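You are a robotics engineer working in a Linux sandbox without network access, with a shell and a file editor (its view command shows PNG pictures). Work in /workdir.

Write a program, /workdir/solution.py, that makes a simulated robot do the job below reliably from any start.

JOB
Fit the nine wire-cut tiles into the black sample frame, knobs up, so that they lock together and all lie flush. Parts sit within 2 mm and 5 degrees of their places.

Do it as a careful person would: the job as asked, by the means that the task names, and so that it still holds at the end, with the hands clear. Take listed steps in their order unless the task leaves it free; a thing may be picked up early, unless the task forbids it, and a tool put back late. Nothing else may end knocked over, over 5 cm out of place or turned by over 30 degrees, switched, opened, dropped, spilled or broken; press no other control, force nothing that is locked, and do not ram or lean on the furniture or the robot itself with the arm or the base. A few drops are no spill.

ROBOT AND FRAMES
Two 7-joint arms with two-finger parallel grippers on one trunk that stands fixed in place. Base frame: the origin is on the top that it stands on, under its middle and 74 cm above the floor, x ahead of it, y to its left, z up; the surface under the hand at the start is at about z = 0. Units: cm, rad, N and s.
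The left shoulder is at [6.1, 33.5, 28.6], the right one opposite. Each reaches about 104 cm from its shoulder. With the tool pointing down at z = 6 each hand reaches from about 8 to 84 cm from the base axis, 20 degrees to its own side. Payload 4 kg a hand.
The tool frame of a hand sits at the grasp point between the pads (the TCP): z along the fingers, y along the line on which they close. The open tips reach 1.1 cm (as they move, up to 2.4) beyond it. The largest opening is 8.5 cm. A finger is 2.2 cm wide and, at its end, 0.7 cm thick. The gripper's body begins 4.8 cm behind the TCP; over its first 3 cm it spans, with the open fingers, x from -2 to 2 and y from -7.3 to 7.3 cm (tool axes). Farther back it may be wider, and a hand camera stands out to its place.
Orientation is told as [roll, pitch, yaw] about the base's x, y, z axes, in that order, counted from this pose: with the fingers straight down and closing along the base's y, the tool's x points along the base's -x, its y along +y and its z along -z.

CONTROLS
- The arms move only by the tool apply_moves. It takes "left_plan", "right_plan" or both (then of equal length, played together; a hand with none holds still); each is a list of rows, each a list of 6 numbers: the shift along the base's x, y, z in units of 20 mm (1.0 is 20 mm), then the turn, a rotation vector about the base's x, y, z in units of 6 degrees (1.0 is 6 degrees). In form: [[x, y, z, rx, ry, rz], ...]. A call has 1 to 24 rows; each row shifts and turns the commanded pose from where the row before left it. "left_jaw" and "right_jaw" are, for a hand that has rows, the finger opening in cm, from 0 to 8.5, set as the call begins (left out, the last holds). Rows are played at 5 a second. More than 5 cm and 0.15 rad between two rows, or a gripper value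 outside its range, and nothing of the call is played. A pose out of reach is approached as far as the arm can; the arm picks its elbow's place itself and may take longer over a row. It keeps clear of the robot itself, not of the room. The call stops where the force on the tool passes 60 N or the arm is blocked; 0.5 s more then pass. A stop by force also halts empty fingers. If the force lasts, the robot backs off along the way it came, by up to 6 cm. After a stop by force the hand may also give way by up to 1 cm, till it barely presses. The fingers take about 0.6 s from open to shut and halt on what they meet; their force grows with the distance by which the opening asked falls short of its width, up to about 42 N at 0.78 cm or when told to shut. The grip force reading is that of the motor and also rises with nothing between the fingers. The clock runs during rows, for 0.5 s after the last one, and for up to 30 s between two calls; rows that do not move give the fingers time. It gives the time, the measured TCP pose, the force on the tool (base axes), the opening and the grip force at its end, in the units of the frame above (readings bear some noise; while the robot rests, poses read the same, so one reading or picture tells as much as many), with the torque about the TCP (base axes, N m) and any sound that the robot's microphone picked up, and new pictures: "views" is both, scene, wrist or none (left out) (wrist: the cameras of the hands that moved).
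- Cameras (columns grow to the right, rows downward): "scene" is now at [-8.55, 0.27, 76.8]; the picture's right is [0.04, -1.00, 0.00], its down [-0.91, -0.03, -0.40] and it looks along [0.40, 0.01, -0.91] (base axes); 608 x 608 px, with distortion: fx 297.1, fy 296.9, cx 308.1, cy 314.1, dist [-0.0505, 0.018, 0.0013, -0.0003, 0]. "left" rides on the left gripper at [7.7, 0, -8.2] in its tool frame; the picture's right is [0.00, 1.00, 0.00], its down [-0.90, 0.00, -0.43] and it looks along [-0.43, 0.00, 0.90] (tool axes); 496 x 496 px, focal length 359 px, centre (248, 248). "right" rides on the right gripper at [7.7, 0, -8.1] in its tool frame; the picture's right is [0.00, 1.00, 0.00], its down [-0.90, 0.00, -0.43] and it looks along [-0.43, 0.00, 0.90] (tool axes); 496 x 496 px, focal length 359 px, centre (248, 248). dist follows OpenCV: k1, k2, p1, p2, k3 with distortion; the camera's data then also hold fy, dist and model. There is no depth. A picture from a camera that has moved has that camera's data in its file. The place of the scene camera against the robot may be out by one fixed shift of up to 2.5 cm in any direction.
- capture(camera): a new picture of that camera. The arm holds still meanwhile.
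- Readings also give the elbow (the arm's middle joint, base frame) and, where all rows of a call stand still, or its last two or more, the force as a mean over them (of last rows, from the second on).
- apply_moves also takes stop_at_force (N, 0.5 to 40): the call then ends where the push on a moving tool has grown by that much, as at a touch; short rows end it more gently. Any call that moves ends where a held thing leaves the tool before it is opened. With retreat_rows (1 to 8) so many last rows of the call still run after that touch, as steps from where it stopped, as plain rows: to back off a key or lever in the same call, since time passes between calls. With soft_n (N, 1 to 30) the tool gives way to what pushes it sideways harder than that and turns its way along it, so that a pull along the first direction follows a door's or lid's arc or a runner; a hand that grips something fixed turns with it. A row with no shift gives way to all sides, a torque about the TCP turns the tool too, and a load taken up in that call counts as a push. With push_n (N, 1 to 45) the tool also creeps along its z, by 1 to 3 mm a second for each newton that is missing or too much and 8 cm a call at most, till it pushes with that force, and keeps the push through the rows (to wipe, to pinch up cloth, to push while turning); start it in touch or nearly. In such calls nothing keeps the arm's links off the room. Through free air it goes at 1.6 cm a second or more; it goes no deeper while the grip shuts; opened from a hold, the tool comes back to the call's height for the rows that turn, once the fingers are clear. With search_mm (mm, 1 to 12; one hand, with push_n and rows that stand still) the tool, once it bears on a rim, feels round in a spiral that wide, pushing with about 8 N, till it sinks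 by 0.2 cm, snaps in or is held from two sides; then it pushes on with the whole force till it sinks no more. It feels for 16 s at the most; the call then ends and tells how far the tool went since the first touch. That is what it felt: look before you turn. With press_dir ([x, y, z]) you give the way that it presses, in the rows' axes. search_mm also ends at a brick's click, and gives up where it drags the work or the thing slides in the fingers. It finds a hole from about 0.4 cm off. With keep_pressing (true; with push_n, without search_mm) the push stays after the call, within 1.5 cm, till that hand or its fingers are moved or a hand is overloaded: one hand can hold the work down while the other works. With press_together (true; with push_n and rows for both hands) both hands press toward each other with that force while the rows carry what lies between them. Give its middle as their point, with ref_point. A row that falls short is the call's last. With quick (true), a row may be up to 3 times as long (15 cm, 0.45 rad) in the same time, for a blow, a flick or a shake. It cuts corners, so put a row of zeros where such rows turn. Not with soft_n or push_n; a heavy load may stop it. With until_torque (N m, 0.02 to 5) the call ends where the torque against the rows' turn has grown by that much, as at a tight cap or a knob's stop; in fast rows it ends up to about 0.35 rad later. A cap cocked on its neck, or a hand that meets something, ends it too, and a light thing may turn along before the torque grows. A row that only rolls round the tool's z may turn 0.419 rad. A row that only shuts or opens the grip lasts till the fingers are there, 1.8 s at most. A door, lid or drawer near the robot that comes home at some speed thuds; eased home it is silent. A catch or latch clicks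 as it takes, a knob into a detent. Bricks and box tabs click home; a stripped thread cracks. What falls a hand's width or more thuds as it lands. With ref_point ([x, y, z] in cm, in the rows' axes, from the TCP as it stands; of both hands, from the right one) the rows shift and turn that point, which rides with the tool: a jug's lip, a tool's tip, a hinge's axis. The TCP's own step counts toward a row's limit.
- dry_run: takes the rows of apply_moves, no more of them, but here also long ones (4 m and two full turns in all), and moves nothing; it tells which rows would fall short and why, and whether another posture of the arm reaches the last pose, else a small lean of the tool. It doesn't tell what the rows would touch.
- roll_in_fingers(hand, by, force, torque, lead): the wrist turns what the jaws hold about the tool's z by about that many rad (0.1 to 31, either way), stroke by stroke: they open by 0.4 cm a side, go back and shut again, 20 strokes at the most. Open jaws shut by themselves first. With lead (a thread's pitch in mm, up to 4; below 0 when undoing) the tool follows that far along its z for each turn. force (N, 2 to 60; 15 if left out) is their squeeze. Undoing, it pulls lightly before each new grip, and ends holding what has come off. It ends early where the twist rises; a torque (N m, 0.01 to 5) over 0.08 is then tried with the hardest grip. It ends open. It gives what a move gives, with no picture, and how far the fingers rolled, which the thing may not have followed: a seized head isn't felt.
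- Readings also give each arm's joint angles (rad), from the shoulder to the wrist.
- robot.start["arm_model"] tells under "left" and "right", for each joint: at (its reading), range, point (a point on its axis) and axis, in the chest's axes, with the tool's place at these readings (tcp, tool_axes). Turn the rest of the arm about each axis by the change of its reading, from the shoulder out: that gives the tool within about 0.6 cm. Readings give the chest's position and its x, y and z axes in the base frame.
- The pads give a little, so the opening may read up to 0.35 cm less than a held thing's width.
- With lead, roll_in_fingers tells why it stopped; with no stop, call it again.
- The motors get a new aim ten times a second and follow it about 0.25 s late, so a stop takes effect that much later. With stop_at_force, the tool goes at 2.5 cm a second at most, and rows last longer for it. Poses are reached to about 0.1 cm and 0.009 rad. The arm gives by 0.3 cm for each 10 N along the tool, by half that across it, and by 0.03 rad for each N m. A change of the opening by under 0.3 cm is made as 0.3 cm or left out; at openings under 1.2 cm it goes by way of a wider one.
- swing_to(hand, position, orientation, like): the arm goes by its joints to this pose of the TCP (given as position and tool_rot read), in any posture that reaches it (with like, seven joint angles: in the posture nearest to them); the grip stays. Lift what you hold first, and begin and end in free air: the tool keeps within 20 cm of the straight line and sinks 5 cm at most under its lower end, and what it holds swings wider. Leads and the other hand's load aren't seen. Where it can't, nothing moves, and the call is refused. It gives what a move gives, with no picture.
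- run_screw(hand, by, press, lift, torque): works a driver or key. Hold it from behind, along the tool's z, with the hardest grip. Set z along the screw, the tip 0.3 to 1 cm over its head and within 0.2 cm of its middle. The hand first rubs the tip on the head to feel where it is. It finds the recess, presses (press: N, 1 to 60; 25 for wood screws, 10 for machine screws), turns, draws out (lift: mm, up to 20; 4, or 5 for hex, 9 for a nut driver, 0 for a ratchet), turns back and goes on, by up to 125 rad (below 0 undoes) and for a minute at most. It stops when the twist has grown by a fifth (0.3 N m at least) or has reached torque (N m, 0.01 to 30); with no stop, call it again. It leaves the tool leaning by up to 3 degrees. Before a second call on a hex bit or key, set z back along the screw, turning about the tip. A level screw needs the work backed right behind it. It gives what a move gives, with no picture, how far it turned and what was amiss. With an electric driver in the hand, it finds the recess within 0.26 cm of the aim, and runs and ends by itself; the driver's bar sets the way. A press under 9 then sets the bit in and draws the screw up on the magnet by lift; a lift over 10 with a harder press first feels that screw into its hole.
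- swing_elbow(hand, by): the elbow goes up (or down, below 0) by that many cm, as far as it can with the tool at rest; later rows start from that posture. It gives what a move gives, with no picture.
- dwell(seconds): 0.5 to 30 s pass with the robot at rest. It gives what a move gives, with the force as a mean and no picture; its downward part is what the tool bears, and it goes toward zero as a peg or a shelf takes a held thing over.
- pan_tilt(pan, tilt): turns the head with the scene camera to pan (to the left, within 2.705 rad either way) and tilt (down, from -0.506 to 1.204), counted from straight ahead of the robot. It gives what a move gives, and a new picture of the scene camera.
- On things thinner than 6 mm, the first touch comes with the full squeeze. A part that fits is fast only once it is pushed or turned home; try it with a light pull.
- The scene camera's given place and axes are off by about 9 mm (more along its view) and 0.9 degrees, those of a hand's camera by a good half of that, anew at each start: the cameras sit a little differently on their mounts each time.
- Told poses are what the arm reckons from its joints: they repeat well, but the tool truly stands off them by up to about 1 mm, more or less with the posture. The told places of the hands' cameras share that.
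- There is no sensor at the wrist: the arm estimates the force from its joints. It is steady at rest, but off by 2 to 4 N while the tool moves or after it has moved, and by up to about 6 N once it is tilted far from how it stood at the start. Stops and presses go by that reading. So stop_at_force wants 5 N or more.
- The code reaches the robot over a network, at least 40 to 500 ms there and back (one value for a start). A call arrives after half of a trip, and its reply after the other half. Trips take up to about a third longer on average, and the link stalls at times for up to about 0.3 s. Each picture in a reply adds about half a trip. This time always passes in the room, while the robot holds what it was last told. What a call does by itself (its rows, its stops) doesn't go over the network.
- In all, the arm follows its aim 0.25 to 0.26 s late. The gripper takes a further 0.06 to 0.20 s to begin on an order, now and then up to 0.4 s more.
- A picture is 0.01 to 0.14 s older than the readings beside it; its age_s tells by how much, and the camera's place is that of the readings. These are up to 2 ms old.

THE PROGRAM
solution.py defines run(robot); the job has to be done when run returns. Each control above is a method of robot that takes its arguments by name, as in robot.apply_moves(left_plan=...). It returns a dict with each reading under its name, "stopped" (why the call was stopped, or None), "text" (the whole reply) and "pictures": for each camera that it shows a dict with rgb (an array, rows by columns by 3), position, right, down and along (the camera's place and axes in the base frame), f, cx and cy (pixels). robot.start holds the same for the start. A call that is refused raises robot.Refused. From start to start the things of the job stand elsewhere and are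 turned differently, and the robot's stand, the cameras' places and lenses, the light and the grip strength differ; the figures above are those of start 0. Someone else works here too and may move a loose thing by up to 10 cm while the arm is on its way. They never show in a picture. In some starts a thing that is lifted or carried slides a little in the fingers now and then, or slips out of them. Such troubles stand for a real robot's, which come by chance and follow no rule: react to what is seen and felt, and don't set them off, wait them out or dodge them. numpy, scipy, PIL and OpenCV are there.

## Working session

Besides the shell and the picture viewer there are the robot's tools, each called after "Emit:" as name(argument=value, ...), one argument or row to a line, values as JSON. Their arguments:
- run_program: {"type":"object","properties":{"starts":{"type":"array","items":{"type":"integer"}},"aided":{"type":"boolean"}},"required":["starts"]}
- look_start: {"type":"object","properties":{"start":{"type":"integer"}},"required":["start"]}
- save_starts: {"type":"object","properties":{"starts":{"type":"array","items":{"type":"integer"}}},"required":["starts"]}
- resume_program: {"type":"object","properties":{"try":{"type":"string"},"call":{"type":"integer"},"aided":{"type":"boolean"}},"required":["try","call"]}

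Start 0 reads:
time_s: 0.0
left_position: [44.81, 10.3, 27.71]
left_tool_rot: [0.0, 0.0, 0.0]
left_ft_force: [0.0, 0.0, 0.0]
left_wrist_torque: [0.0, 0.0, 0.0]
left_grip_width: 8.51
left_grip_force: 0.1
left_joint angles: [0.148, 0.422, -0.565, 1.492, 0.23, 1.295, 2.405]
left_elbow: [22.81, 31.1, 67.08]
right_position: [47.49, -26.52, 32.59]
right_tool_rot: [-0.002, 0.0, -0.002]
right_ft_force: [0.0, 0.0, 0.0]
right_wrist_torque: [0.0, 0.0, 0.0]
right_grip_width: 8.51
right_grip_force: 0.1
right_joint angles: [-0.625, 0.576, -1.337, 1.459, 0.56, 1.539, 2.45]
right_elbow: [23.58, -46.92, 64.19]
chest position: [-0.01, 0.0, 28.57]
chest axes: [[1.0, -0.0002, 0.0], [0.0002, 1.0, 0.0], [0.0, 0.0, 1.0]]
head pan, tilt: [0.037, 1.154]
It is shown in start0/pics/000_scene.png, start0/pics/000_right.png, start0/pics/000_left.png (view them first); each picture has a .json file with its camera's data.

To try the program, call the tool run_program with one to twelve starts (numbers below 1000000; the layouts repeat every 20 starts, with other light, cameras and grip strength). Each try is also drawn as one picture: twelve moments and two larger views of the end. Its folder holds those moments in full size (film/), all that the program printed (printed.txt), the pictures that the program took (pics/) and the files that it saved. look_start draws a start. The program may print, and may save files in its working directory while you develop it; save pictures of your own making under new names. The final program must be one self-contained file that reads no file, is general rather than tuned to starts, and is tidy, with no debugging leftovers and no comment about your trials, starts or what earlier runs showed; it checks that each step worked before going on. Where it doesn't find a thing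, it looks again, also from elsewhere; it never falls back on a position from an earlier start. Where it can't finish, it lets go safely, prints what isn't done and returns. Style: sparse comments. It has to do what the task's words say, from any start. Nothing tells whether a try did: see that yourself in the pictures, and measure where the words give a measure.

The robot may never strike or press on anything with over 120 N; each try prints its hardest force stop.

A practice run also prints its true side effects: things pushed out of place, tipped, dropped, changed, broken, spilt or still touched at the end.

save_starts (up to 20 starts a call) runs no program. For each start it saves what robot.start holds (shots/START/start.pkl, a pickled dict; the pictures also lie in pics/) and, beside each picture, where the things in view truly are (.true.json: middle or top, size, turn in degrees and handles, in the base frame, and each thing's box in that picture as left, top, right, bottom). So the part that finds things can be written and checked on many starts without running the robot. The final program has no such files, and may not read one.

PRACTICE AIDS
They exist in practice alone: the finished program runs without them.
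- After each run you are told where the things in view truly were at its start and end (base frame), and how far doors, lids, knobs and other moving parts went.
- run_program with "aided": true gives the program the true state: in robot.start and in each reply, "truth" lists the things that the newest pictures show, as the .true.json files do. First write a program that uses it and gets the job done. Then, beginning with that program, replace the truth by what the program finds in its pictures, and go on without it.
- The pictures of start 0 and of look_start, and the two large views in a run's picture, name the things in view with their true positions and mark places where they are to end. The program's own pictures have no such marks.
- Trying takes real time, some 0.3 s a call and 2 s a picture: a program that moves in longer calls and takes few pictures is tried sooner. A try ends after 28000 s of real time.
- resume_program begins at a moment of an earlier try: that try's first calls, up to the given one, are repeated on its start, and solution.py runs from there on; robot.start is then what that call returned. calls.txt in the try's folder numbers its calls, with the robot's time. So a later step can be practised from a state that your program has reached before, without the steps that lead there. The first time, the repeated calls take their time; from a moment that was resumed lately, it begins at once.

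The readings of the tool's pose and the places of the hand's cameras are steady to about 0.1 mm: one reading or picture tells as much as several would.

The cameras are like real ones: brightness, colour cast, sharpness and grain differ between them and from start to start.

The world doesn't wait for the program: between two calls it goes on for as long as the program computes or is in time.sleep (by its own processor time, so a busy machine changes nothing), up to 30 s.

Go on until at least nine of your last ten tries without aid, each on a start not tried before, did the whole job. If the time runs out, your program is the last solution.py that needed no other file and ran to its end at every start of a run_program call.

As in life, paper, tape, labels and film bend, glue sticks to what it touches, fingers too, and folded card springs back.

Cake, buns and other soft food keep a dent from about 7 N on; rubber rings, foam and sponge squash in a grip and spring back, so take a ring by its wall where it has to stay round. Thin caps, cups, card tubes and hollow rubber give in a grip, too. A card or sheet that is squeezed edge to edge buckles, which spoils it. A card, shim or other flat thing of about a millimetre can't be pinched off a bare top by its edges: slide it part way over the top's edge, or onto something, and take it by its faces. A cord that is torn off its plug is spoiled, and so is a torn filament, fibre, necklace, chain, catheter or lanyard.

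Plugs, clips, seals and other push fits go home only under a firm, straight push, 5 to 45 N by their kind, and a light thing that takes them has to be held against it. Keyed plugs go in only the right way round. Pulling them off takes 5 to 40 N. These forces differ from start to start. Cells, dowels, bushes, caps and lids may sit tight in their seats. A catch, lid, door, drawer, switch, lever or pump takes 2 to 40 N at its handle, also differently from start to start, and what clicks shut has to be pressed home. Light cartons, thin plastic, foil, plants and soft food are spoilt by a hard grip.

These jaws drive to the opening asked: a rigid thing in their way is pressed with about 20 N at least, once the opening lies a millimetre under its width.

```bash
cd /workdir && ls -laR . | head -50 && cat start0/pics/*.json && nproc && free -g && python3 -c "import numpy, scipy, cv2, PIL; print(numpy.__version__, scipy.__version__, cv2.__version__, PIL.__version__)"
```

```text
.:
total 16
drwxr-xr-x  4 agent agent 4096 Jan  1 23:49 .
drwxr-xr-x 22 root  root  4096 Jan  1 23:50 ..
drwxr-xr-x  2 agent agent 4096 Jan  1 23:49 pics
drwxr-xr-x  3 agent agent 4096 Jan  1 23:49 start0

./pics:
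total 8
drwxr-xr-x 2 agent agent 4096 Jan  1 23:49 .
drwxr-xr-x 4 agent agent 4096 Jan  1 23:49 ..

./start0:
total 12
drwxr-xr-x 3 agent agent 4096 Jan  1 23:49 .
drwxr-xr-x 4 agent agent 4096 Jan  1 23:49 ..
drwxr-xr-x 2 agent agent 4096 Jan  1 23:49 pics

./start0/pics:
total 1132
drwxr-xr-x 2 agent agent   4096 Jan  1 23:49 .
drwxr-xr-x 3 agent agent   4096 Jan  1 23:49 ..
-rw-r--r-- 1 agent agent    192 Jan  1  1970 000_left.json
-rw-r--r-- 1 agent agent 308112 Jan  1  1970 000_left.png
-rw-r--r-- 1 agent agent    193 Jan  1  1970 000_right.json
-rw-r--r-- 1 agent agent 315968 Jan  1  1970 000_right.png
-rw-r--r-- 1 agent agent    269 Jan  1  1970 000_scene.json
-rw-r--r-- 1 agent agent 504217 Jan  1  1970 000_scene.png
{"position": [37.2, 10.37, 35.88], "right": [0.0008, 1.0, 0.0003], "down": [0.9026, -0.0008, 0.4304], "along": [0.4304, -0.0001, -0.9026], "f": 358.6, "cx": 248.0, "cy": 248.0, "age_s": 0.025}{"position": [39.78, -26.54, 40.78], "right": [0.0031, 1.0, -0.0014], "down": [0.9023, -0.0022, 0.431], "along": [0.431, -0.0025, -0.9023], "f": 358.6, "cx": 248.0, "cy": 248.0, "age_s": 0.047}{"position": [-8.55, 0.27, 76.8], "right": [0.0361, -0.9993, 0.0], "down": [-0.914, -0.033, -0.4044], "along": [0.4041, 0.0146, -0.9146], "f": 297.1, "cx": 308.1, "cy": 314.1, "fy": 296.9, "dist": [-0.0505, 0.018, 0.0013, -0.0003, 0], "model": "radial", "age_s": 0.037}2
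               total        used        free      shared  buff/cache   available
Mem:               3           0           3           0           0           3
Swap:              0           0           0
2.3.5 1.16.1 4.12.0 12.3.0
```

View /workdir/start0/pics/000_scene.png

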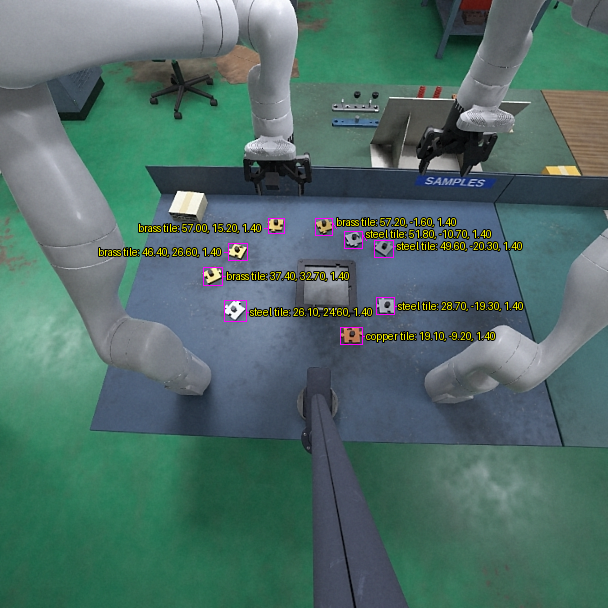

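View /workdir/start0/pics/000_right.png

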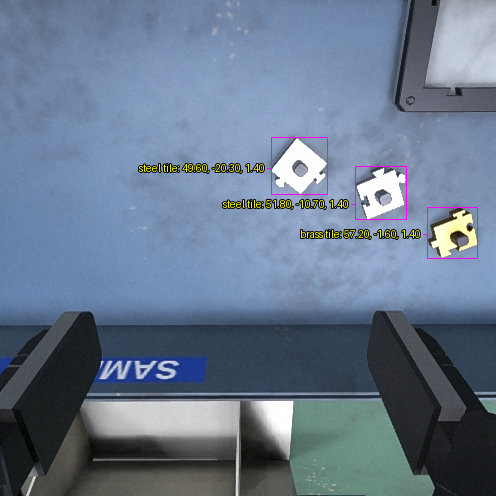

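View /workdir/start0/pics/000_left.png

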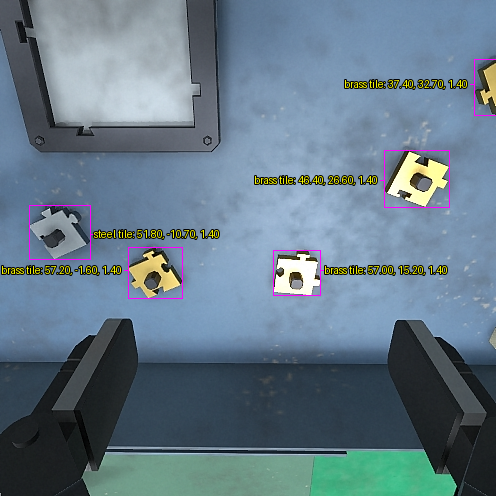

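Emit:
save_starts(
  starts=[0,1,2,3,4,5,6,7,8,9,10,11,12,13,14,15,16,17,18,19],
)

```text
shots/0: start.pkl, pics/000_scene.true.json, pics/000_right.true.json, pics/000_left.true.json
shots/1: start.pkl, pics/000_scene.true.json, pics/000_right.true.json, pics/000_left.true.json
shots/2: start.pkl, pics/000_scene.true.json, pics/000_right.true.json, pics/000_left.true.json
shots/3: start.pkl, pics/000_scene.true.json, pics/000_right.true.json, pics/000_left.true.json
shots/4: start.pkl, pics/000_scene.true.json, pics/000_right.true.json, pics/000_left.true.json
shots/5: start.pkl, pics/000_scene.true.json, pics/000_right.true.json, pics/000_left.true.json
shots/6: start.pkl, pics/000_scene.true.json, pics/000_right.true.json, pics/000_left.true.json
shots/7: start.pkl, pics/000_scene.true.json, pics/000_right.true.json, pics/000_left.true.json
shots/8: start.pkl, pics/000_scene.true.json, pics/000_right.true.json, pics/000_left.true.json
shots/9: start.pkl, pics/000_scene.true.json, pics/000_right.true.json, pics/000_left.true.json
shots/10: start.pkl, pics/000_scene.true.json, pics/000_right.true.json, pics/000_left.true.json
shots/11: start.pkl, pics/000_scene.true.json, pics/000_right.true.json, pics/000_left.true.json
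shots/12: start.pkl, pics/000_scene.true.json, pics/000_right.true.json, pics/000_left.true.json
shots/13: start.pkl, pics/000_scene.true.json, pics/000_right.true.json, pics/000_left.true.json
shots/14: start.pkl, pics/000_scene.true.json, pics/000_right.true.json, pics/000_left.true.json
shots/15: start.pkl, pics/000_scene.true.json, pics/000_right.true.json, pics/000_left.true.json
shots/16: start.pkl, pics/000_scene.true.json, pics/000_right.true.json, pics/000_left.true.json
shots/17: start.pkl, pics/000_scene.true.json, pics/000_right.true.json, pics/000_left.true.json
shots/18: start.pkl, pics/000_scene.true.json, pics/000_right.true.json, pics/000_left.true.json
shots/19: start.pkl, pics/000_scene.true.json, pics/000_right.true.json, pics/000_left.true.json
```

Emit:
look_start(
  start=1,
)

```text
time_s: 0.0
left_position: [43.33, 15.42, 26.5]
left_tool_rot: [0.0, 0.0, 0.0]
left_ft_force: [0.0, 0.0, 0.0]
left_wrist_torque: [0.0, 0.0, 0.0]
left_grip_width: 8.51
left_grip_force: 0.0
left_joint angles: [0.01, 0.347, -0.583, 1.641, 0.201, 1.215, 2.505]
left_elbow: [20.0, 33.49, 68.3]
right_position: [43.66, -14.26, 27.15]
right_tool_rot: [0.0, 0.002, 0.0]
right_ft_force: [0.0, 0.0, 0.0]
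right_wrist_torque: [0.0, 0.0, 0.0]
right_grip_width: 8.51
right_grip_force: 0.1
right_joint angles: [0.0, 0.374, -0.644, 1.597, 0.232, 1.251, 2.456]
right_elbow: [20.99, -33.71, 67.91]
chest position: [0.01, -0.01, 28.59]
chest axes: [[1.0, 0.0, 0.0], [0.0, 1.0, 0.0], [0.0, 0.0, 1.0]]
head pan, tilt: [0.089, 0.997]
pictures: runs/002_start1/pics/000_scene.png, runs/002_start1/pics/000_right.png, runs/002_start1/pics/000_left.png
```

```bash
cd /workdir && cat shots/0/pics/000_scene.true.json; echo; cat shots/0/pics/000_left.true.json; echo; python3 -c "
import pickle
d=pickle.load(open('shots/0/start.pkl','rb'))
for k,v in d.items():
    if k=='pictures':
        for c,p in v.items(): print(c,{a:(b.shape if a=='rgb' else b) for a,b in p.items()})
    else: print(k,repr(v))
"; ls shots/0/pics
```

```text
{"time_s": 0.0, "things": [{"name": "steel tile", "centre": [51.8, -10.7, 1.4], "size": [5.1, 5.2, 2.7], "yaw": -156.0, "tilt": 0, "foot_top_z": [0.0, 2.7], "box": [344, 231, 362, 248]}, {"name": "brass tile", "centre": [37.4, 32.7, 1.4], "size": [4.4, 5.1, 2.7], "yaw": 33.0, "tilt": 0, "foot_top_z": [0.0, 2.7], "box": [203, 267, 222, 285]}, {"name": "steel tile", "centre": [28.7, -19.3, 1.4], "size": [5.1, 5.1, 2.7], "yaw": -179.0, "tilt": 0, "foot_top_z": [0.0, 2.7], "box": [376, 297, 394, 314]}, {"name": "brass tile", "centre": [46.4, 26.6, 1.4], "size": [4.4, 5.1, 2.7], "yaw": -19.0, "tilt": 0, "foot_top_z": [0.0, 2.7], "box": [228, 243, 247, 260]}, {"name": "copper tile", "centre": [19.1, -9.2, 1.4], "size": [5.9, 4.4, 2.7], "yaw": -87.0, "tilt": 0, "foot_top_z": [0.0, 2.7], "box": [340, 327, 362, 344]}, {"name": "brass tile", "centre": [57.0, 15.2, 1.4], "size": [5.1, 5.1, 2.7], "yaw": -95.0, "tilt": 0, "foot_top_z": [0.0, 2.7], "box": [268, 218, 284, 233]}, {"name":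 "steel tile", "centre": [49.6, -20.3, 1.4], "size": [5.1, 5.2, 2.7], "yaw": -128.0, "tilt": 0, "foot_top_z": [0.0, 2.7], "box": [374, 240, 393, 257]}, {"name": "brass tile", "centre": [57.2, -1.6, 1.4], "size": [5.1, 5.1, 2.7], "yaw": -155.0, "tilt": 0, "foot_top_z": [0.0, 2.7], "box": [315, 218, 332, 235]}, {"name": "steel tile", "centre": [26.1, 24.6, 1.4], "size": [5.2, 5.1, 2.7], "yaw": -125.0, "tilt": 0, "foot_top_z": [0.0, 2.7], "box": [224, 300, 246, 321]}]}
{"time_s": 0.0, "things": [{"name": "steel tile", "centre": [51.8, -10.7, 1.4], "size": [5.1, 5.2, 2.7], "yaw": -156.0, "tilt": 0, "foot_top_z": [0.0, 2.7], "box": [29, 205, 90, 259]}, {"name": "brass tile", "centre": [37.4, 32.7, 1.4], "size": [4.4, 5.1, 2.7], "yaw": 33.0, "tilt": 0, "foot_top_z": [0.0, 2.7], "box": [474, 59, 496, 115]}, {"name": "steel tile", "centre": [28.7, -19.3, 1.4], "size": [5.1, 5.1, 2.7], "yaw": -179.0, "tilt": 0, "foot_top_z": [0.0, 2.7]}, {"name": "brass tile", "centre": [46.4, 26.6, 1.4], "size": [4.4, 5.1, 2.7], "yaw": -19.0, "tilt": 0, "foot_top_z": [0.0, 2.7], "box": [384, 150, 449, 207]}, {"name": "copper tile", "centre": [19.1, -9.2, 1.4], "size": [5.9, 4.4, 2.7], "yaw": -87.0, "tilt": 0, "foot_top_z": [0.0, 2.7]}, {"name": "brass tile", "centre": [57.0, 15.2, 1.4], "size": [5.1, 5.1, 2.7], "yaw": -95.0, "tilt": 0, "foot_top_z": [0.0, 2.7], "box": [273, 250, 320, 295]}, {"name": "steel tile", "centre": [49.6, -20.3, 1.4], "size": [5.1, 5.2, 2.7], "yaw": -128.0, "tilt": 0, "foot_top_z": [0.0, 2.7]}, {"name": "brass tile", "centre": [57.2, -1.6, 1.4], "size": [5.1, 5.1, 2.7], "yaw": -155.0, "tilt": 0, "foot_top_z": [0.0, 2.7], "box": [128, 247, 182, 298]}, {"name": "steel tile", "centre": [26.1, 24.6, 1.4], "size": [5.2, 5.1, 2.7], "yaw": -125.0, "tilt": 0, "foot_top_z": [0.0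, 2.7]}]}
stopped None
text 'time_s: 0.0\nleft_position: [44.81, 10.3, 27.71]\nleft_tool_rot: [0.0, 0.0, 0.0]\nleft_ft_force: [0.0, 0.0, 0.0]\nleft_wrist_torque: [0.0, 0.0, 0.0]\nleft_grip_width: 8.51\nleft_grip_force: 0.1\nleft_joint angles: [0.148, 0.422, -0.565, 1.492, 0.23, 1.295, 2.405]\nleft_elbow: [22.81, 31.1, 67.08]\nright_position: [47.49, -26.52, 32.59]\nright_tool_rot: [-0.002, 0.0, -0.002]\nright_ft_force: [0.0, 0.0, 0.0]\nright_wrist_torque: [0.0, 0.0, 0.0]\nright_grip_width: 8.51\nright_grip_force: 0.1\nright_joint angles: [-0.625, 0.576, -1.337, 1.459, 0.56, 1.539, 2.45]\nright_elbow: [23.58, -46.92, 64.19]\nchest position: [-0.01, 0.0, 28.57]\nchest axes: [[1.0, -0.0002, 0.0], [0.0002, 1.0, 0.0], [0.0, 0.0, 1.0]]\nhead pan, tilt: [0.037, 1.154]'
time_s 0.0
left_position [44.81, 10.3, 27.71]
left_tool_rot [0.0, 0.0, 0.0]
left_ft_force [0.0, 0.0, 0.0]
left_wrist_torque [0.0, 0.0, 0.0]
left_grip_width 8.51
left_grip_force 0.1
left_joint angles [0.148, 0.422, -0.565, 1.492, 0.23, 1.295, 2.405]
left_elbow [22.81, 31.1, 67.08]
right_position [47.49, -26.52, 32.59]
right_tool_rot [-0.002, 0.0, -0.002]
right_ft_force [0.0, 0.0, 0.0]
right_wrist_torque [0.0, 0.0, 0.0]
right_grip_width 8.51
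right_grip_force 0.1
right_joint angles [-0.625, 0.576, -1.337, 1.459, 0.56, 1.539, 2.45]
right_elbow [23.58, -46.92, 64.19]
chest position [-0.01, 0.0, 28.57]
chest axes [[1.0, -0.0002, 0.0], [0.0002, 1.0, 0.0], [0.0, 0.0, 1.0]]
head pan, tilt [0.037, 1.154]
scene {'position': array([-8.55,  0.27, 76.8 ]), 'right': array([ 0.0361, -0.9993,  0.    ]), 'down': array([-0.914 , -0.033 , -0.4044]), 'along': array([ 0.4041,  0.0146, -0.9146]), 'f': 297.1, 'cx': 308.1, 'cy': 314.1, 'fy': 296.9, 'dist': array([-0.0505,  0.018 ,  0.0013, -0.0003,  0.    ]), 'model': 'radial', 'age_s': 0.037, 'rgb': (608, 608, 3)}
right {'position': array([ 39.78, -26.54,  40.78]), 'right': array([ 0.0031,  1.    , -0.0014]), 'down': array([ 0.9023, -0.0022,  0.431 ]), 'along': array([ 0.431 , -0.0025, -0.9023]), 'f': 358.6, 'cx': 248.0, 'cy': 248.0, 'age_s': 0.047, 'rgb': (496, 496, 3)}
left {'position': array([37.2 , 10.37, 35.88]), 'right': array([8.e-04, 1.e+00, 3.e-04]), 'down': array([ 9.026e-01, -8.000e-04,  4.304e-01]), 'along': array([ 4.304e-01, -1.000e-04, -9.026e-01]), 'f': 358.6, 'cx': 248.0, 'cy': 248.0, 'age_s': 0.025, 'rgb': (496, 496, 3)}
arm_model {'left': {'at': [0.1487, 0.42185, -0.56479, 1.49191, 0.23021, 1.29469, 2.40471], 'range': [[-3.05433, 3.05433], [-2.19911, 2.19911], [-3.05433, 3.05433], [0.03491, 2.53073], [-3.05433, 3.05433], [-2.04204, 2.04204], [-3.05433, 3.05433]], 'point': [[6.0, 33.0, -12.83], [6.08, 33.53, 0.0], [14.69, 32.89, 19.2], [22.82, 31.12, 38.53], [37.29, 17.16, 32.98], [44.83, 10.3, 30.09], [44.81, 10.3, 13.35]], 'axis': [[0.0, 0.0, -1.0], [0.1482, 0.989, 0.0], [0.4049, -0.0607, 0.9123], [0.6081, 0.763, -0.2192], [0.7126, -0.6464, -0.2729], [0.6719, 0.7406, 0.0004], [0.0, 0.0005, -1.0]], 'slides': [False, False, False, False, False, False, False], 'tcp':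 [44.81, 10.31, -0.86], 'tool_axes': [[-1.0, -0.0001, 0.0], [-0.0001, 1.0, 0.0005], [0.0, 0.0005, -1.0]]}, 'right': {'at': [-0.6243, 0.57561, -1.33622, 1.45927, 0.5599, 1.53868, 2.45027], 'range': [[-3.05433, 3.05433], [-2.19911, 2.19911], [-3.05433, 3.05433], [0.03491, 2.53073], [-3.05433, 3.05433], [-2.04204, 2.04204], [-3.05433, 3.05433]], 'point': [[6.0, -33.0, -12.83], [5.69, -33.44, 0.0], [14.6, -40.65, 17.65], [23.56, -46.92, 35.64], [39.3, -33.25, 35.3], [47.46, -26.5, 34.96], [47.46, -26.51, 18.21]], 'axis': [[0.0, 0.0, 1.0], [0.5846, 0.8113, 0.0], [-0.4416, 0.3182, -0.8389], [-0.5261, 0.6655, 0.5294], [-0.7714, -0.6356, 0.0323], [-0.6359, 0.7717, -0.0016], [-0.0008, 0.0014, 1.0]], 'slides': [False, False, False, False, False, False, False], 'tcp': [47.48, -26.53, 4.01], 'tool_axes': [[-1.0, 0.0021, -0.0008], [0.0021, 1.0, -0.0014], [0.0008, -0.0014, -1.0]]}}
000_left.json
000_left.png
000_left.true.json
000_right.json
000_right.png
000_right.true.json
000_scene.json
000_scene.png
000_scene.true.json
```

View /workdir/runs/002_start1/pics/000_scene.png

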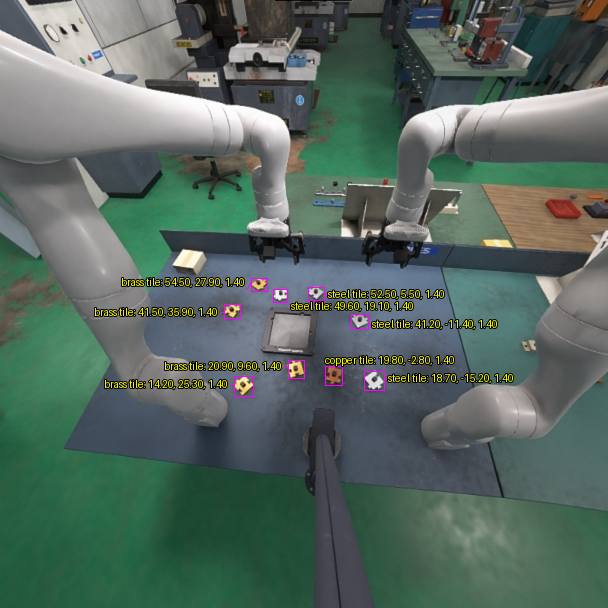

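```bash
cd /workdir && mkdir -p dev view && cat > dev/sheet.py <<'E'
import pickle, json, numpy as np, cv2
ims=[]
for s in range(20):
    d=pickle.load(open(f'shots/{s}/start.pkl','rb'))
    t=json.load(open(f'shots/{s}/pics/000_scene.true.json'))['things']
    b=np.array([x['box'] for x in t if 'box' in x]); c=((b[:,:2].min(0)+b[:,2:].max(0))/2).astype(int)
    im=d['pictures']['scene']['rgb']
    im=cv2.copyMakeBorder(im,200,200,200,200,cv2.BORDER_CONSTANT)
    cr=im[c[1]+200-105:c[1]+200+105,c[0]+200-160:c[0]+200+160]
    cr=cv2.resize(cr,None,fx=2,fy=2,interpolation=cv2.INTER_CUBIC)
    cv2.putText(cr,str(s),(5,25),0,0.9,(255,0,0),2)
    ims.append(cr)
    print(s,d['head pan, tilt'],d['left_position'],d['right_position'],d['chest position'], d['pictures']['scene']['f'], d['pictures']['left']['f'], d['pictures']['right']['f'],list(d['pictures']['left'].keys()))
    for x in t: print('    ',x['name'],x['centre'],x['size'],x['yaw'])
for k in range(0,20,6):
    g=ims[k:k+6]
    while len(g)<6: g.append(g[0]*0)
    cv2.imwrite(f'view/sheet{k}.png',np.vstack([np.hstack(g[i:i+2]) for i in (0,2,4)])[...,::-1])
E
python3 dev/sheet.py
```

```text
0 [0.037, 1.154] [44.81, 10.3, 27.71] [47.49, -26.52, 32.59] [-0.01, 0.0, 28.57] 297.1 358.6 358.6 ['position', 'right', 'down', 'along', 'f', 'cx', 'cy', 'age_s', 'rgb']
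     steel tile [51.8, -10.7, 1.4] [5.1, 5.2, 2.7] -156.0
     brass tile [37.4, 32.7, 1.4] [4.4, 5.1, 2.7] 33.0
     steel tile [28.7, -19.3, 1.4] [5.1, 5.1, 2.7] -179.0
     brass tile [46.4, 26.6, 1.4] [4.4, 5.1, 2.7] -19.0
     copper tile [19.1, -9.2, 1.4] [5.9, 4.4, 2.7] -87.0
     brass tile [57.0, 15.2, 1.4] [5.1, 5.1, 2.7] -95.0
     steel tile [49.6, -20.3, 1.4] [5.1, 5.2, 2.7] -128.0
     brass tile [57.2, -1.6, 1.4] [5.1, 5.1, 2.7] -155.0
     steel tile [26.1, 24.6, 1.4] [5.2, 5.1, 2.7] -125.0
1 [0.089, 0.997] [43.33, 15.42, 26.5] [43.66, -14.26, 27.15] [0.01, -0.01, 28.59] 243.2 358.6 358.6 ['position', 'right', 'down', 'along', 'f', 'cx', 'cy', 'age_s', 'rgb']
     steel tile [49.6, 19.1, 1.4] [5.1, 5.2, 2.7] -171.0
     brass tile [20.9, 9.6, 1.4] [4.4, 5.1, 2.7] 111.0
     steel tile [18.7, -15.2, 1.4] [5.1, 5.1, 2.7] -53.0
     brass tile [14.2, 25.3, 1.4] [4.4, 5.1, 2.7] -38.0
     copper tile [19.8, -2.8, 1.4] [5.9, 4.4, 2.7] -9.0
     brass tile [54.5, 27.9, 1.4] [5.1, 5.1, 2.7] 55.0
     steel tile [41.2, -11.4, 1.4] [5.1, 5.2, 2.7] -149.0
     brass tile [41.5, 35.9, 1.4] [5.1, 5.1, 2.7] -24.0
     steel tile [52.5, 5.5, 1.4] [5.2, 5.1, 2.7] -125.0
2 [0.246, 1.133] [41.21, 20.42, 31.59] [48.94, -23.63, 24.86] [-0.01, -0.01, 28.56] 271.8 358.6 358.6 ['position', 'right', 'down', 'along', 'f', 'cx', 'cy', 'age_s', 'rgb']
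     steel tile [43.3, -7.4, 1.4] [5.1, 5.2, 2.7] -161.0
     brass tile [10.6, -10.8, 1.4] [4.4, 5.1, 2.7] 119.0
     steel tile [58.4, -15.0, 1.4] [5.1, 5.1, 2.7] 155.0
     brass tile [32.5, 25.0, 1.4] [4.4, 5.1, 2.7] 77.0
     copper tile [62.5, 6.2, 1.4] [5.9, 4.4, 2.7] -135.0
     brass tile [17.0, 2.4, 1.4] [5.1, 5.1, 2.7] -53.0
     steel tile [43.2, 20.0, 1.4] [5.1, 5.2, 2.7] -10.0
     brass tile [19.5, 13.3, 1.4] [5.1, 5.1, 2.7] 32.0
     steel tile [30.0, -11.3, 1.4] [5.2, 5.1, 2.7] 64.0
3 [0.07, 1.096] [54.25, 2.96, 31.68] [48.83, -37.33, 31.4] [0.01, 0.0, 28.59] 325.2 358.6 358.6 ['position', 'right', 'down', 'along', 'f', 'cx', 'cy', 'age_s', 'rgb']
     steel tile [51.0, -5.4, 1.4] [5.1, 5.2, 2.7] -45.0
     brass tile [20.7, 31.8, 1.4] [4.4, 5.1, 2.7] 5.0
     steel tile [14.8, -17.6, 1.4] [5.1, 5.1, 2.7] -49.0
     brass tile [28.2, 22.3, 1.4] [4.4, 5.1, 2.7] -11.0
     copper tile [27.1, -21.8, 1.4] [5.9, 4.4, 2.7] 2.0
     brass tile [49.5, 12.6, 1.4] [5.1, 5.1, 2.7] -24.0
     steel tile [25.7, -11.9, 1.4] [5.1, 5.2, 2.7] 52.0
     brass tile [32.7, 32.5, 1.4] [5.1, 5.1, 2.7] 34.0
     steel tile [19.2, 8.2, 1.4] [5.2, 5.1, 2.7] 165.0
4 [-0.028, 1.11] [45.67, 5.42, 24.58] [48.48, -39.78, 25.38] [-0.0, 0.01, 28.58] 247.3 358.6 358.6 ['position', 'right', 'down', 'along', 'f', 'cx', 'cy', 'age_s', 'rgb']
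     steel tile [51.9, 6.5, 1.4] [5.1, 5.2, 2.7] 128.0
     brass tile [38.4, 19.4, 1.4] [4.4, 5.1, 2.7] -137.0
     steel tile [22.9, -14.7, 1.4] [5.1, 5.1, 2.7] 29.0
     brass tile [20.3, 24.0, 1.4] [4.4, 5.1, 2.7] 46.0
     copper tile [13.5, -22.9, 1.4] [5.9, 4.4, 2.7] 116.0
     brass tile [13.8, 2.7, 1.4] [5.1, 5.1, 2.7] -57.0
     steel tile [33.5, -19.3, 1.4] [5.1, 5.2, 2.7] -166.0
     brass tile [35.5, 32.9, 1.4] [5.1, 5.1, 2.7] 114.0
     steel tile [33.5, -10.6, 1.4] [5.2, 5.1, 2.7] -36.0
5 [-0.154, 1.066] [37.64, 0.8, 24.23] [46.77, -35.5, 29.14] [0.01, 0.01, 28.58] 336.0 358.6 358.6 ['position', 'right', 'down', 'along', 'f', 'cx', 'cy', 'age_s', 'rgb']
     steel tile [52.7, -10.3, 1.4] [5.1, 5.2, 2.7] 124.0
     brass tile [21.1, 9.3, 1.4] [4.4, 5.1, 2.7] 120.0
     steel tile [17.8, -10.3, 1.4] [5.1, 5.1, 2.7] 157.0
     brass tile [47.4, 25.3, 1.4] [4.4, 5.1, 2.7] -63.0
     copper tile [45.2, -25.2, 1.4] [5.9, 4.4, 2.7] 106.0
     brass tile [52.0, 4.2, 1.4] [5.1, 5.1, 2.7] 76.0
     steel tile [30.0, -35.9, 1.4] [5.1, 5.2, 2.7] 20.0
     brass tile [30.9, 12.6, 1.4] [5.1, 5.1, 2.7] 23.0
     steel tile [43.3, 11.7, 1.4] [5.2, 5.1, 2.7] -28.0
6 [0.471, 1.11] [40.73, 21.48, 32.45] [43.92, -13.5, 29.5] [0.0, 0.02, 28.59] 261.5 358.6 358.6 ['position', 'right', 'down', 'along', 'f', 'cx', 'cy', 'age_s', 'rgb']
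     steel tile [41.7, 21.8, 1.4] [5.1, 5.2, 2.7] 41.0
     brass tile [30.5, 29.5, 1.4] [4.4, 5.1, 2.7] 72.0
     steel tile [44.0, -4.5, 1.4] [5.1, 5.1, 2.7] 65.0
     brass tile [22.4, 45.4, 1.4] [4.4, 5.1, 2.7] -35.0
     copper tile [17.3, -15.9, 1.4] [5.9, 4.4, 2.7] 48.0
     brass tile [10.0, -4.9, 1.4] [5.1, 5.1, 2.7] -30.0
     steel tile [22.7, -2.6, 1.4] [5.1, 5.2, 2.7] 25.0
     brass tile [8.7, 12.9, 1.4] [5.1, 5.1, 2.7] -14.0
     steel tile [41.0, 5.6, 1.4] [5.2, 5.1, 2.7] 179.0
     leaflet [80.1, -25.0, 13.3] [42.0, 19.3, 26.5] 90.0
7 [-0.056, 1.121] [45.18, -8.55, 29.75] [39.29, -48.87, 33.05] [0.01, 0.01, 28.57] 335.9 358.6 358.6 ['position', 'right', 'down', 'along', 'f', 'cx', 'cy', 'age_s', 'rgb']
     steel tile [26.2, -24.1, 1.4] [5.1, 5.2, 2.7] -4.0
     brass tile [32.9, 32.6, 1.4] [4.4, 5.1, 2.7] -37.0
     steel tile [17.5, -36.6, 1.4] [5.1, 5.1, 2.7] -51.0
     brass tile [47.6, 10.8, 1.4] [4.4, 5.1, 2.7] -12.0
     copper tile [39.0, -31.6, 1.4] [5.9, 4.4, 2.7] -116.0
     brass tile [12.9, 12.8, 1.4] [5.1, 5.1, 2.7] -107.0
     steel tile [12.5, -13.0, 1.4] [5.1, 5.2, 2.7] -105.0
     brass tile [45.9, 21.7, 1.4] [5.1, 5.1, 2.7] 23.0
     steel tile [11.2, 24.3, 1.4] [5.2, 5.1, 2.7] 105.0
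8 [0.059, 1.117] [45.18, 8.35, 24.56] [37.88, -26.12, 33.8] [-0.01, 0.01, 28.58] 331.3 358.6 358.6 ['position', 'right', 'down', 'along', 'f', 'cx', 'cy', 'age_s', 'rgb']
     steel tile [6.8, 15.3, 1.4] [5.1, 5.2, 2.7] 25.0
     brass tile [58.3, 16.9, 1.4] [4.4, 5.1, 2.7] 106.0
     steel tile [19.0, -16.9, 1.4] [5.1, 5.1, 2.7] -179.0
     brass tile [55.6, -29.1, 1.4] [4.4, 5.1, 2.7] 164.0
     copper tile [24.3, -6.5, 1.4] [5.9, 4.4, 2.7] 78.0
     brass tile [50.6, 8.0, 1.4] [5.1, 5.1, 2.7] 54.0
     steel tile [39.3, 10.9, 1.4] [5.1, 5.2, 2.7] 83.0
     brass tile [52.8, -13.8, 1.4] [5.1, 5.1, 2.7] 96.0
     steel tile [35.8, -22.5, 1.4] [5.2, 5.1, 2.7] 117.0
9 [0.028, 1.056] [53.58, 9.08, 26.82] [40.51, -36.28, 28.86] [-0.02, -0.01, 28.59] 266.4 358.6 358.6 ['position', 'right', 'down', 'along', 'f', 'cx', 'cy', 'age_s', 'rgb']
     steel tile [52.7, -34.3, 1.4] [5.1, 5.2, 2.7] -19.0
     brass tile [44.6, 20.6, 1.4] [4.4, 5.1, 2.7] 148.0
     steel tile [22.4, -32.8, 1.4] [5.1, 5.1, 2.7] -86.0
     brass tile [17.6, -3.8, 1.4] [4.4, 5.1, 2.7] 13.0
     copper tile [32.7, -28.2, 1.4] [5.9, 4.4, 2.7] 157.0
     brass tile [26.0, 16.2, 1.4] [5.1, 5.1, 2.7] -165.0
     steel tile [56.2, -2.7, 1.4] [5.1, 5.2, 2.7] 65.0
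     brass tile [51.4, 8.4, 1.4] [5.1, 5.1, 2.7] 125.0
     steel tile [34.0, 36.0, 1.4] [5.2, 5.1, 2.7] 34.0
     wire carton [63.0, 45.0, 2.3] [9.5, 9.5, 4.5] -96.0
10 [-0.098, 1.028] [37.59, -2.04, 25.65] [40.09, -52.33, 32.31] [-0.02, -0.01, 28.6] 341.7 358.6 358.6 ['position', 'right', 'down', 'along', 'f', 'cx', 'cy', 'age_s', 'rgb']
     steel tile [44.0, -43.5, 1.4] [5.1, 5.2, 2.7] 55.0
     brass tile [17.4, -6.3, 1.4] [4.4, 5.1, 2.7] -130.0
     steel tile [52.6, -11.9, 1.4] [5.1, 5.1, 2.7] 170.0
     brass tile [35.1, 26.8, 1.4] [4.4, 5.1, 2.7] -176.0
     copper tile [35.2, -29.6, 1.4] [5.9, 4.4, 2.7] -34.0
     brass tile [32.2, 14.9, 1.4] [5.1, 5.1, 2.7] -4.0
     steel tile [17.1, -32.7, 1.4] [5.1, 5.2, 2.7] -65.0
     brass tile [43.8, 25.1, 1.4] [5.1, 5.1, 2.7] -45.0
     steel tile [58.6, 8.1, 1.4] [5.2, 5.1, 2.7] -112.0
11 [0.182, 1.108] [42.99, 16.27, 33.97] [51.88, -29.45, 25.05] [-0.01, 0.01, 28.58] 257.0 358.6 358.6 ['position', 'right', 'down', 'along', 'f', 'cx', 'cy', 'age_s', 'rgb']
     steel tile [24.4, -9.9, 1.4] [5.1, 5.2, 2.7] -134.0
     brass tile [12.1, 22.0, 1.4] [4.4, 5.1, 2.7] 8.0
     steel tile [33.9, -11.0, 1.4] [5.1, 5.1, 2.7] -158.0
     brass tile [35.5, 29.8, 1.4] [4.4, 5.1, 2.7] 60.0
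     copper tile [24.6, -22.3, 1.4] [5.9, 4.4, 2.7] 84.0
     brass tile [57.2, 39.9, 1.4] [5.1, 5.1, 2.7] 79.0
     steel tile [43.7, -9.2, 1.4] [5.1, 5.2, 2.7] -19.0
     brass tile [51.4, 13.5, 1.4] [5.1, 5.1, 2.7] 82.0
     steel tile [25.6, 27.5, 1.4] [5.2, 5.1, 2.7] -77.0
     leaflet [90.1, -30.0, 13.3] [42.0, 19.3, 26.5] 90.0
12 [0.197, 1.148] [42.97, 16.31, 28.42] [50.2, -20.94, 24.92] [-0.01, 0.0, 28.58] 327.0 358.6 358.6 ['position', 'right', 'down', 'along', 'f', 'cx', 'cy', 'age_s', 'rgb']
     steel tile [45.4, 0.4, 1.4] [5.1, 5.2, 2.7] 131.0
     brass tile [40.8, 22.8, 1.4] [4.4, 5.1, 2.7] 30.0
     steel tile [51.2, -20.3, 1.4] [5.1, 5.1, 2.7] 14.0
     brass tile [44.8, 10.0, 1.4] [4.4, 5.1, 2.7] -78.0
     copper tile [9.7, 13.5, 1.4] [5.9, 4.4, 2.7] -76.0
     brass tile [16.8, 25.3, 1.4] [5.1, 5.1, 2.7] -145.0
     steel tile [27.5, -17.6, 1.4] [5.1, 5.2, 2.7] -102.0
     brass tile [44.1, 35.6, 1.4] [5.1, 5.1, 2.7] -172.0
     steel tile [30.4, 24.9, 1.4] [5.2, 5.1, 2.7] -62.0
     leaflet [85.1, -30.0, 13.3] [42.0, 19.3, 26.5] 90.0
13 [-0.098, 1.112] [53.91, 6.38, 34.45] [52.83, -38.72, 29.42] [-0.01, 0.02, 28.58] 303.8 358.6 358.6 ['position', 'right', 'down', 'along', 'f', 'cx', 'cy', 'age_s', 'rgb']
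     steel tile [49.6, 5.6, 1.4] [5.1, 5.2, 2.7] -103.0
     brass tile [37.7, 26.5, 1.4] [4.4, 5.1, 2.7] 95.0
     steel tile [29.8, -21.4, 1.4] [5.1, 5.1, 2.7] -176.0
     brass tile [18.7, 19.9, 1.4] [4.4, 5.1, 2.7] 8.0
     copper tile [49.0, -7.4, 1.4] [5.9, 4.4, 2.7] -176.0
     brass tile [27.7, 14.2, 1.4] [5.1, 5.1, 2.7] -165.0
     steel tile [30.3, -33.9, 1.4] [5.1, 5.2, 2.7] 70.0
     brass tile [12.8, 1.9, 1.4] [5.1, 5.1, 2.7] 161.0
     steel tile [45.2, -18.3, 1.4] [5.2, 5.1, 2.7] -45.0
     leaflet [85.1, -40.0, 13.3] [42.0, 19.3, 26.5] 90.0
14 [-0.159, 1.122] [45.91, 2.88, 24.26] [44.71, -39.3, 28.11] [0.0, 0.0, 28.58] 265.4 358.6 358.6 ['position', 'right', 'down', 'along', 'f', 'cx', 'cy', 'age_s', 'rgb']
     steel tile [7.6, -10.5, 1.4] [5.1, 5.2, 2.7] 32.0
     brass tile [17.3, 28.7, 1.4] [4.4, 5.1, 2.7] -77.0
     steel tile [26.2, -37.7, 1.4] [5.1, 5.1, 2.7] -39.0
     brass tile [16.4, 1.4, 1.4] [4.4, 5.1, 2.7] -179.0
     copper tile [49.8, -2.1, 1.4] [5.9, 4.4, 2.7] 180.0
     brass tile [33.1, 12.6, 1.4] [5.1, 5.1, 2.7] 168.0
     steel tile [43.0, -23.2, 1.4] [5.1, 5.2, 2.7] -40.0
     brass tile [48.3, 12.7, 1.4] [5.1, 5.1, 2.7] -11.0
     steel tile [28.5, 20.4, 1.4] [5.2, 5.1, 2.7] 18.0
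15 [0.271, 1.016] [50.23, 20.74, 24.59] [50.01, -21.3, 24.67] [-0.0, -0.0, 28.57] 331.8 358.6 358.6 ['position', 'right', 'down', 'along', 'f', 'cx', 'cy', 'age_s', 'rgb']
     steel tile [27.9, -17.5, 1.4] [5.1, 5.2, 2.7] -124.0
     brass tile [15.1, 15.6, 1.4] [4.4, 5.1, 2.7] 136.0
     steel tile [12.2, -7.4, 1.4] [5.1, 5.1, 2.7] -111.0
     brass tile [45.2, 35.3, 1.4] [4.4, 5.1, 2.7] -171.0
     copper tile [62.5, -0.1, 1.4] [5.9, 4.4, 2.7] -80.0
     brass tile [35.8, 30.2, 1.4] [5.1, 5.1, 2.7] 9.0
     steel tile [23.9, -8.8, 1.4] [5.1, 5.2, 2.7] 63.0
     brass tile [53.9, 30.6, 1.4] [5.1, 5.1, 2.7] -159.0
     steel tile [53.9, 9.6, 1.4] [5.2, 5.1, 2.7] 159.0
     wire carton [63.0, 55.0, 2.3] [9.5, 9.5, 4.5] -96.0
16 [0.066, 1.112] [53.67, 8.39, 34.88] [45.82, -29.26, 27.18] [0.0, -0.0, 28.58] 316.8 358.6 358.6 ['position', 'right', 'down', 'along', 'f', 'cx', 'cy', 'age_s', 'rgb']
     steel tile [30.4, -24.1, 1.4] [5.1, 5.2, 2.7] -149.0
     brass tile [47.1, 23.2, 1.4] [4.4, 5.1, 2.7] 33.0
     steel tile [41.6, -14.8, 1.4] [5.1, 5.1, 2.7] -80.0
     brass tile [50.0, 11.6, 1.4] [4.4, 5.1, 2.7] 29.0
     copper tile [50.1, 0.5, 1.4] [5.9, 4.4, 2.7] 103.0
     brass tile [34.8, 20.1, 1.4] [5.1, 5.1, 2.7] 28.0
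     steel tile [39.1, -25.9, 1.4] [5.1, 5.2, 2.7] 26.0
     brass tile [35.4, 29.1, 1.4] [5.1, 5.1, 2.7] -106.0
     steel tile [15.5, 4.7, 1.4] [5.2, 5.1, 2.7] -48.0
17 [0.04, 1.112] [45.73, 4.69, 26.51] [36.94, -27.39, 33.27] [-0.0, 0.0, 28.59] 315.0 358.6 358.6 ['position', 'right', 'down', 'along', 'f', 'cx', 'cy', 'age_s', 'rgb']
     steel tile [14.0, -6.5, 1.4] [5.1, 5.2, 2.7] 148.0
     brass tile [21.4, 14.7, 1.4] [4.4, 5.1, 2.7] -83.0
     steel tile [11.9, -15.9, 1.4] [5.1, 5.1, 2.7] -133.0
     brass tile [-2.2, 11.6, 1.4] [4.4, 5.1, 2.7] -17.0
     copper tile [26.3, -24.3, 1.4] [5.9, 4.4, 2.7] 12.0
     brass tile [20.4, -16.5, 1.4] [5.1, 5.1, 2.7] -23.0
     steel tile [47.4, -23.7, 1.4] [5.1, 5.2, 2.7] -63.0
     brass tile [28.2, 34.1, 1.4] [5.1, 5.1, 2.7] 65.0
     steel tile [39.7, 16.5, 1.4] [5.2, 5.1, 2.7] -174.0
18 [0.077, 1.143] [37.49, -1.67, 25.41] [54.18, -45.34, 24.73] [-0.01, 0.0, 28.57] 269.6 358.6 358.6 ['position', 'right', 'down', 'along', 'f', 'cx', 'cy', 'age_s', 'rgb']
     steel tile [19.6, -11.4, 1.4] [5.1, 5.2, 2.7] -129.0
     brass tile [24.8, 33.5, 1.4] [4.4, 5.1, 2.7] -2.0
     steel tile [22.3, -29.5, 1.4] [5.1, 5.1, 2.7] 57.0
     brass tile [11.8, -9.1, 1.4] [4.4, 5.1, 2.7] 179.0
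     copper tile [27.9, -18.6, 1.4] [5.9, 4.4, 2.7] 172.0
     brass tile [40.7, 20.9, 1.4] [5.1, 5.1, 2.7] -97.0
     steel tile [42.1, -28.8, 1.4] [5.1, 5.2, 2.7] -172.0
     brass tile [16.9, 19.3, 1.4] [5.1, 5.1, 2.7] 112.0
     steel tile [37.8, 12.5, 1.4] [5.2, 5.1, 2.7] 2.0
     leaflet [80.1, -35.0, 13.3] [42.0, 19.3, 26.5] 90.0
19 [0.105, 1.122] [45.18, 8.34, 24.95] [41.64, -35.01, 29.05] [0.0, -0.01, 28.59] 289.7 358.6 358.6 ['position', 'right', 'down', 'along', 'f', 'cx', 'cy', 'age_s', 'rgb']
     steel tile [36.6, -23.1, 1.4] [5.1, 5.2, 2.7] 65.0
     brass tile [26.5, 20.6, 1.4] [4.4, 5.1, 2.7] -29.0
     steel tile [6.0, -19.6, 1.4] [5.1, 5.1, 2.7] -178.0
     brass tile [44.9, 14.4, 1.4] [4.4, 5.1, 2.7] -146.0
     copper tile [24.9, -14.6, 1.4] [5.9, 4.4, 2.7] 53.0
     brass tile [25.4, 38.4, 1.4] [5.1, 5.1, 2.7] 102.0
     steel tile [42.4, -10.9, 1.4] [5.1, 5.2, 2.7] -92.0
     brass tile [10.8, 6.5, 1.4] [5.1, 5.1, 2.7] 68.0
     steel tile [34.5, 22.5, 1.4] [5.2, 5.1, 2.7] -12.0
```

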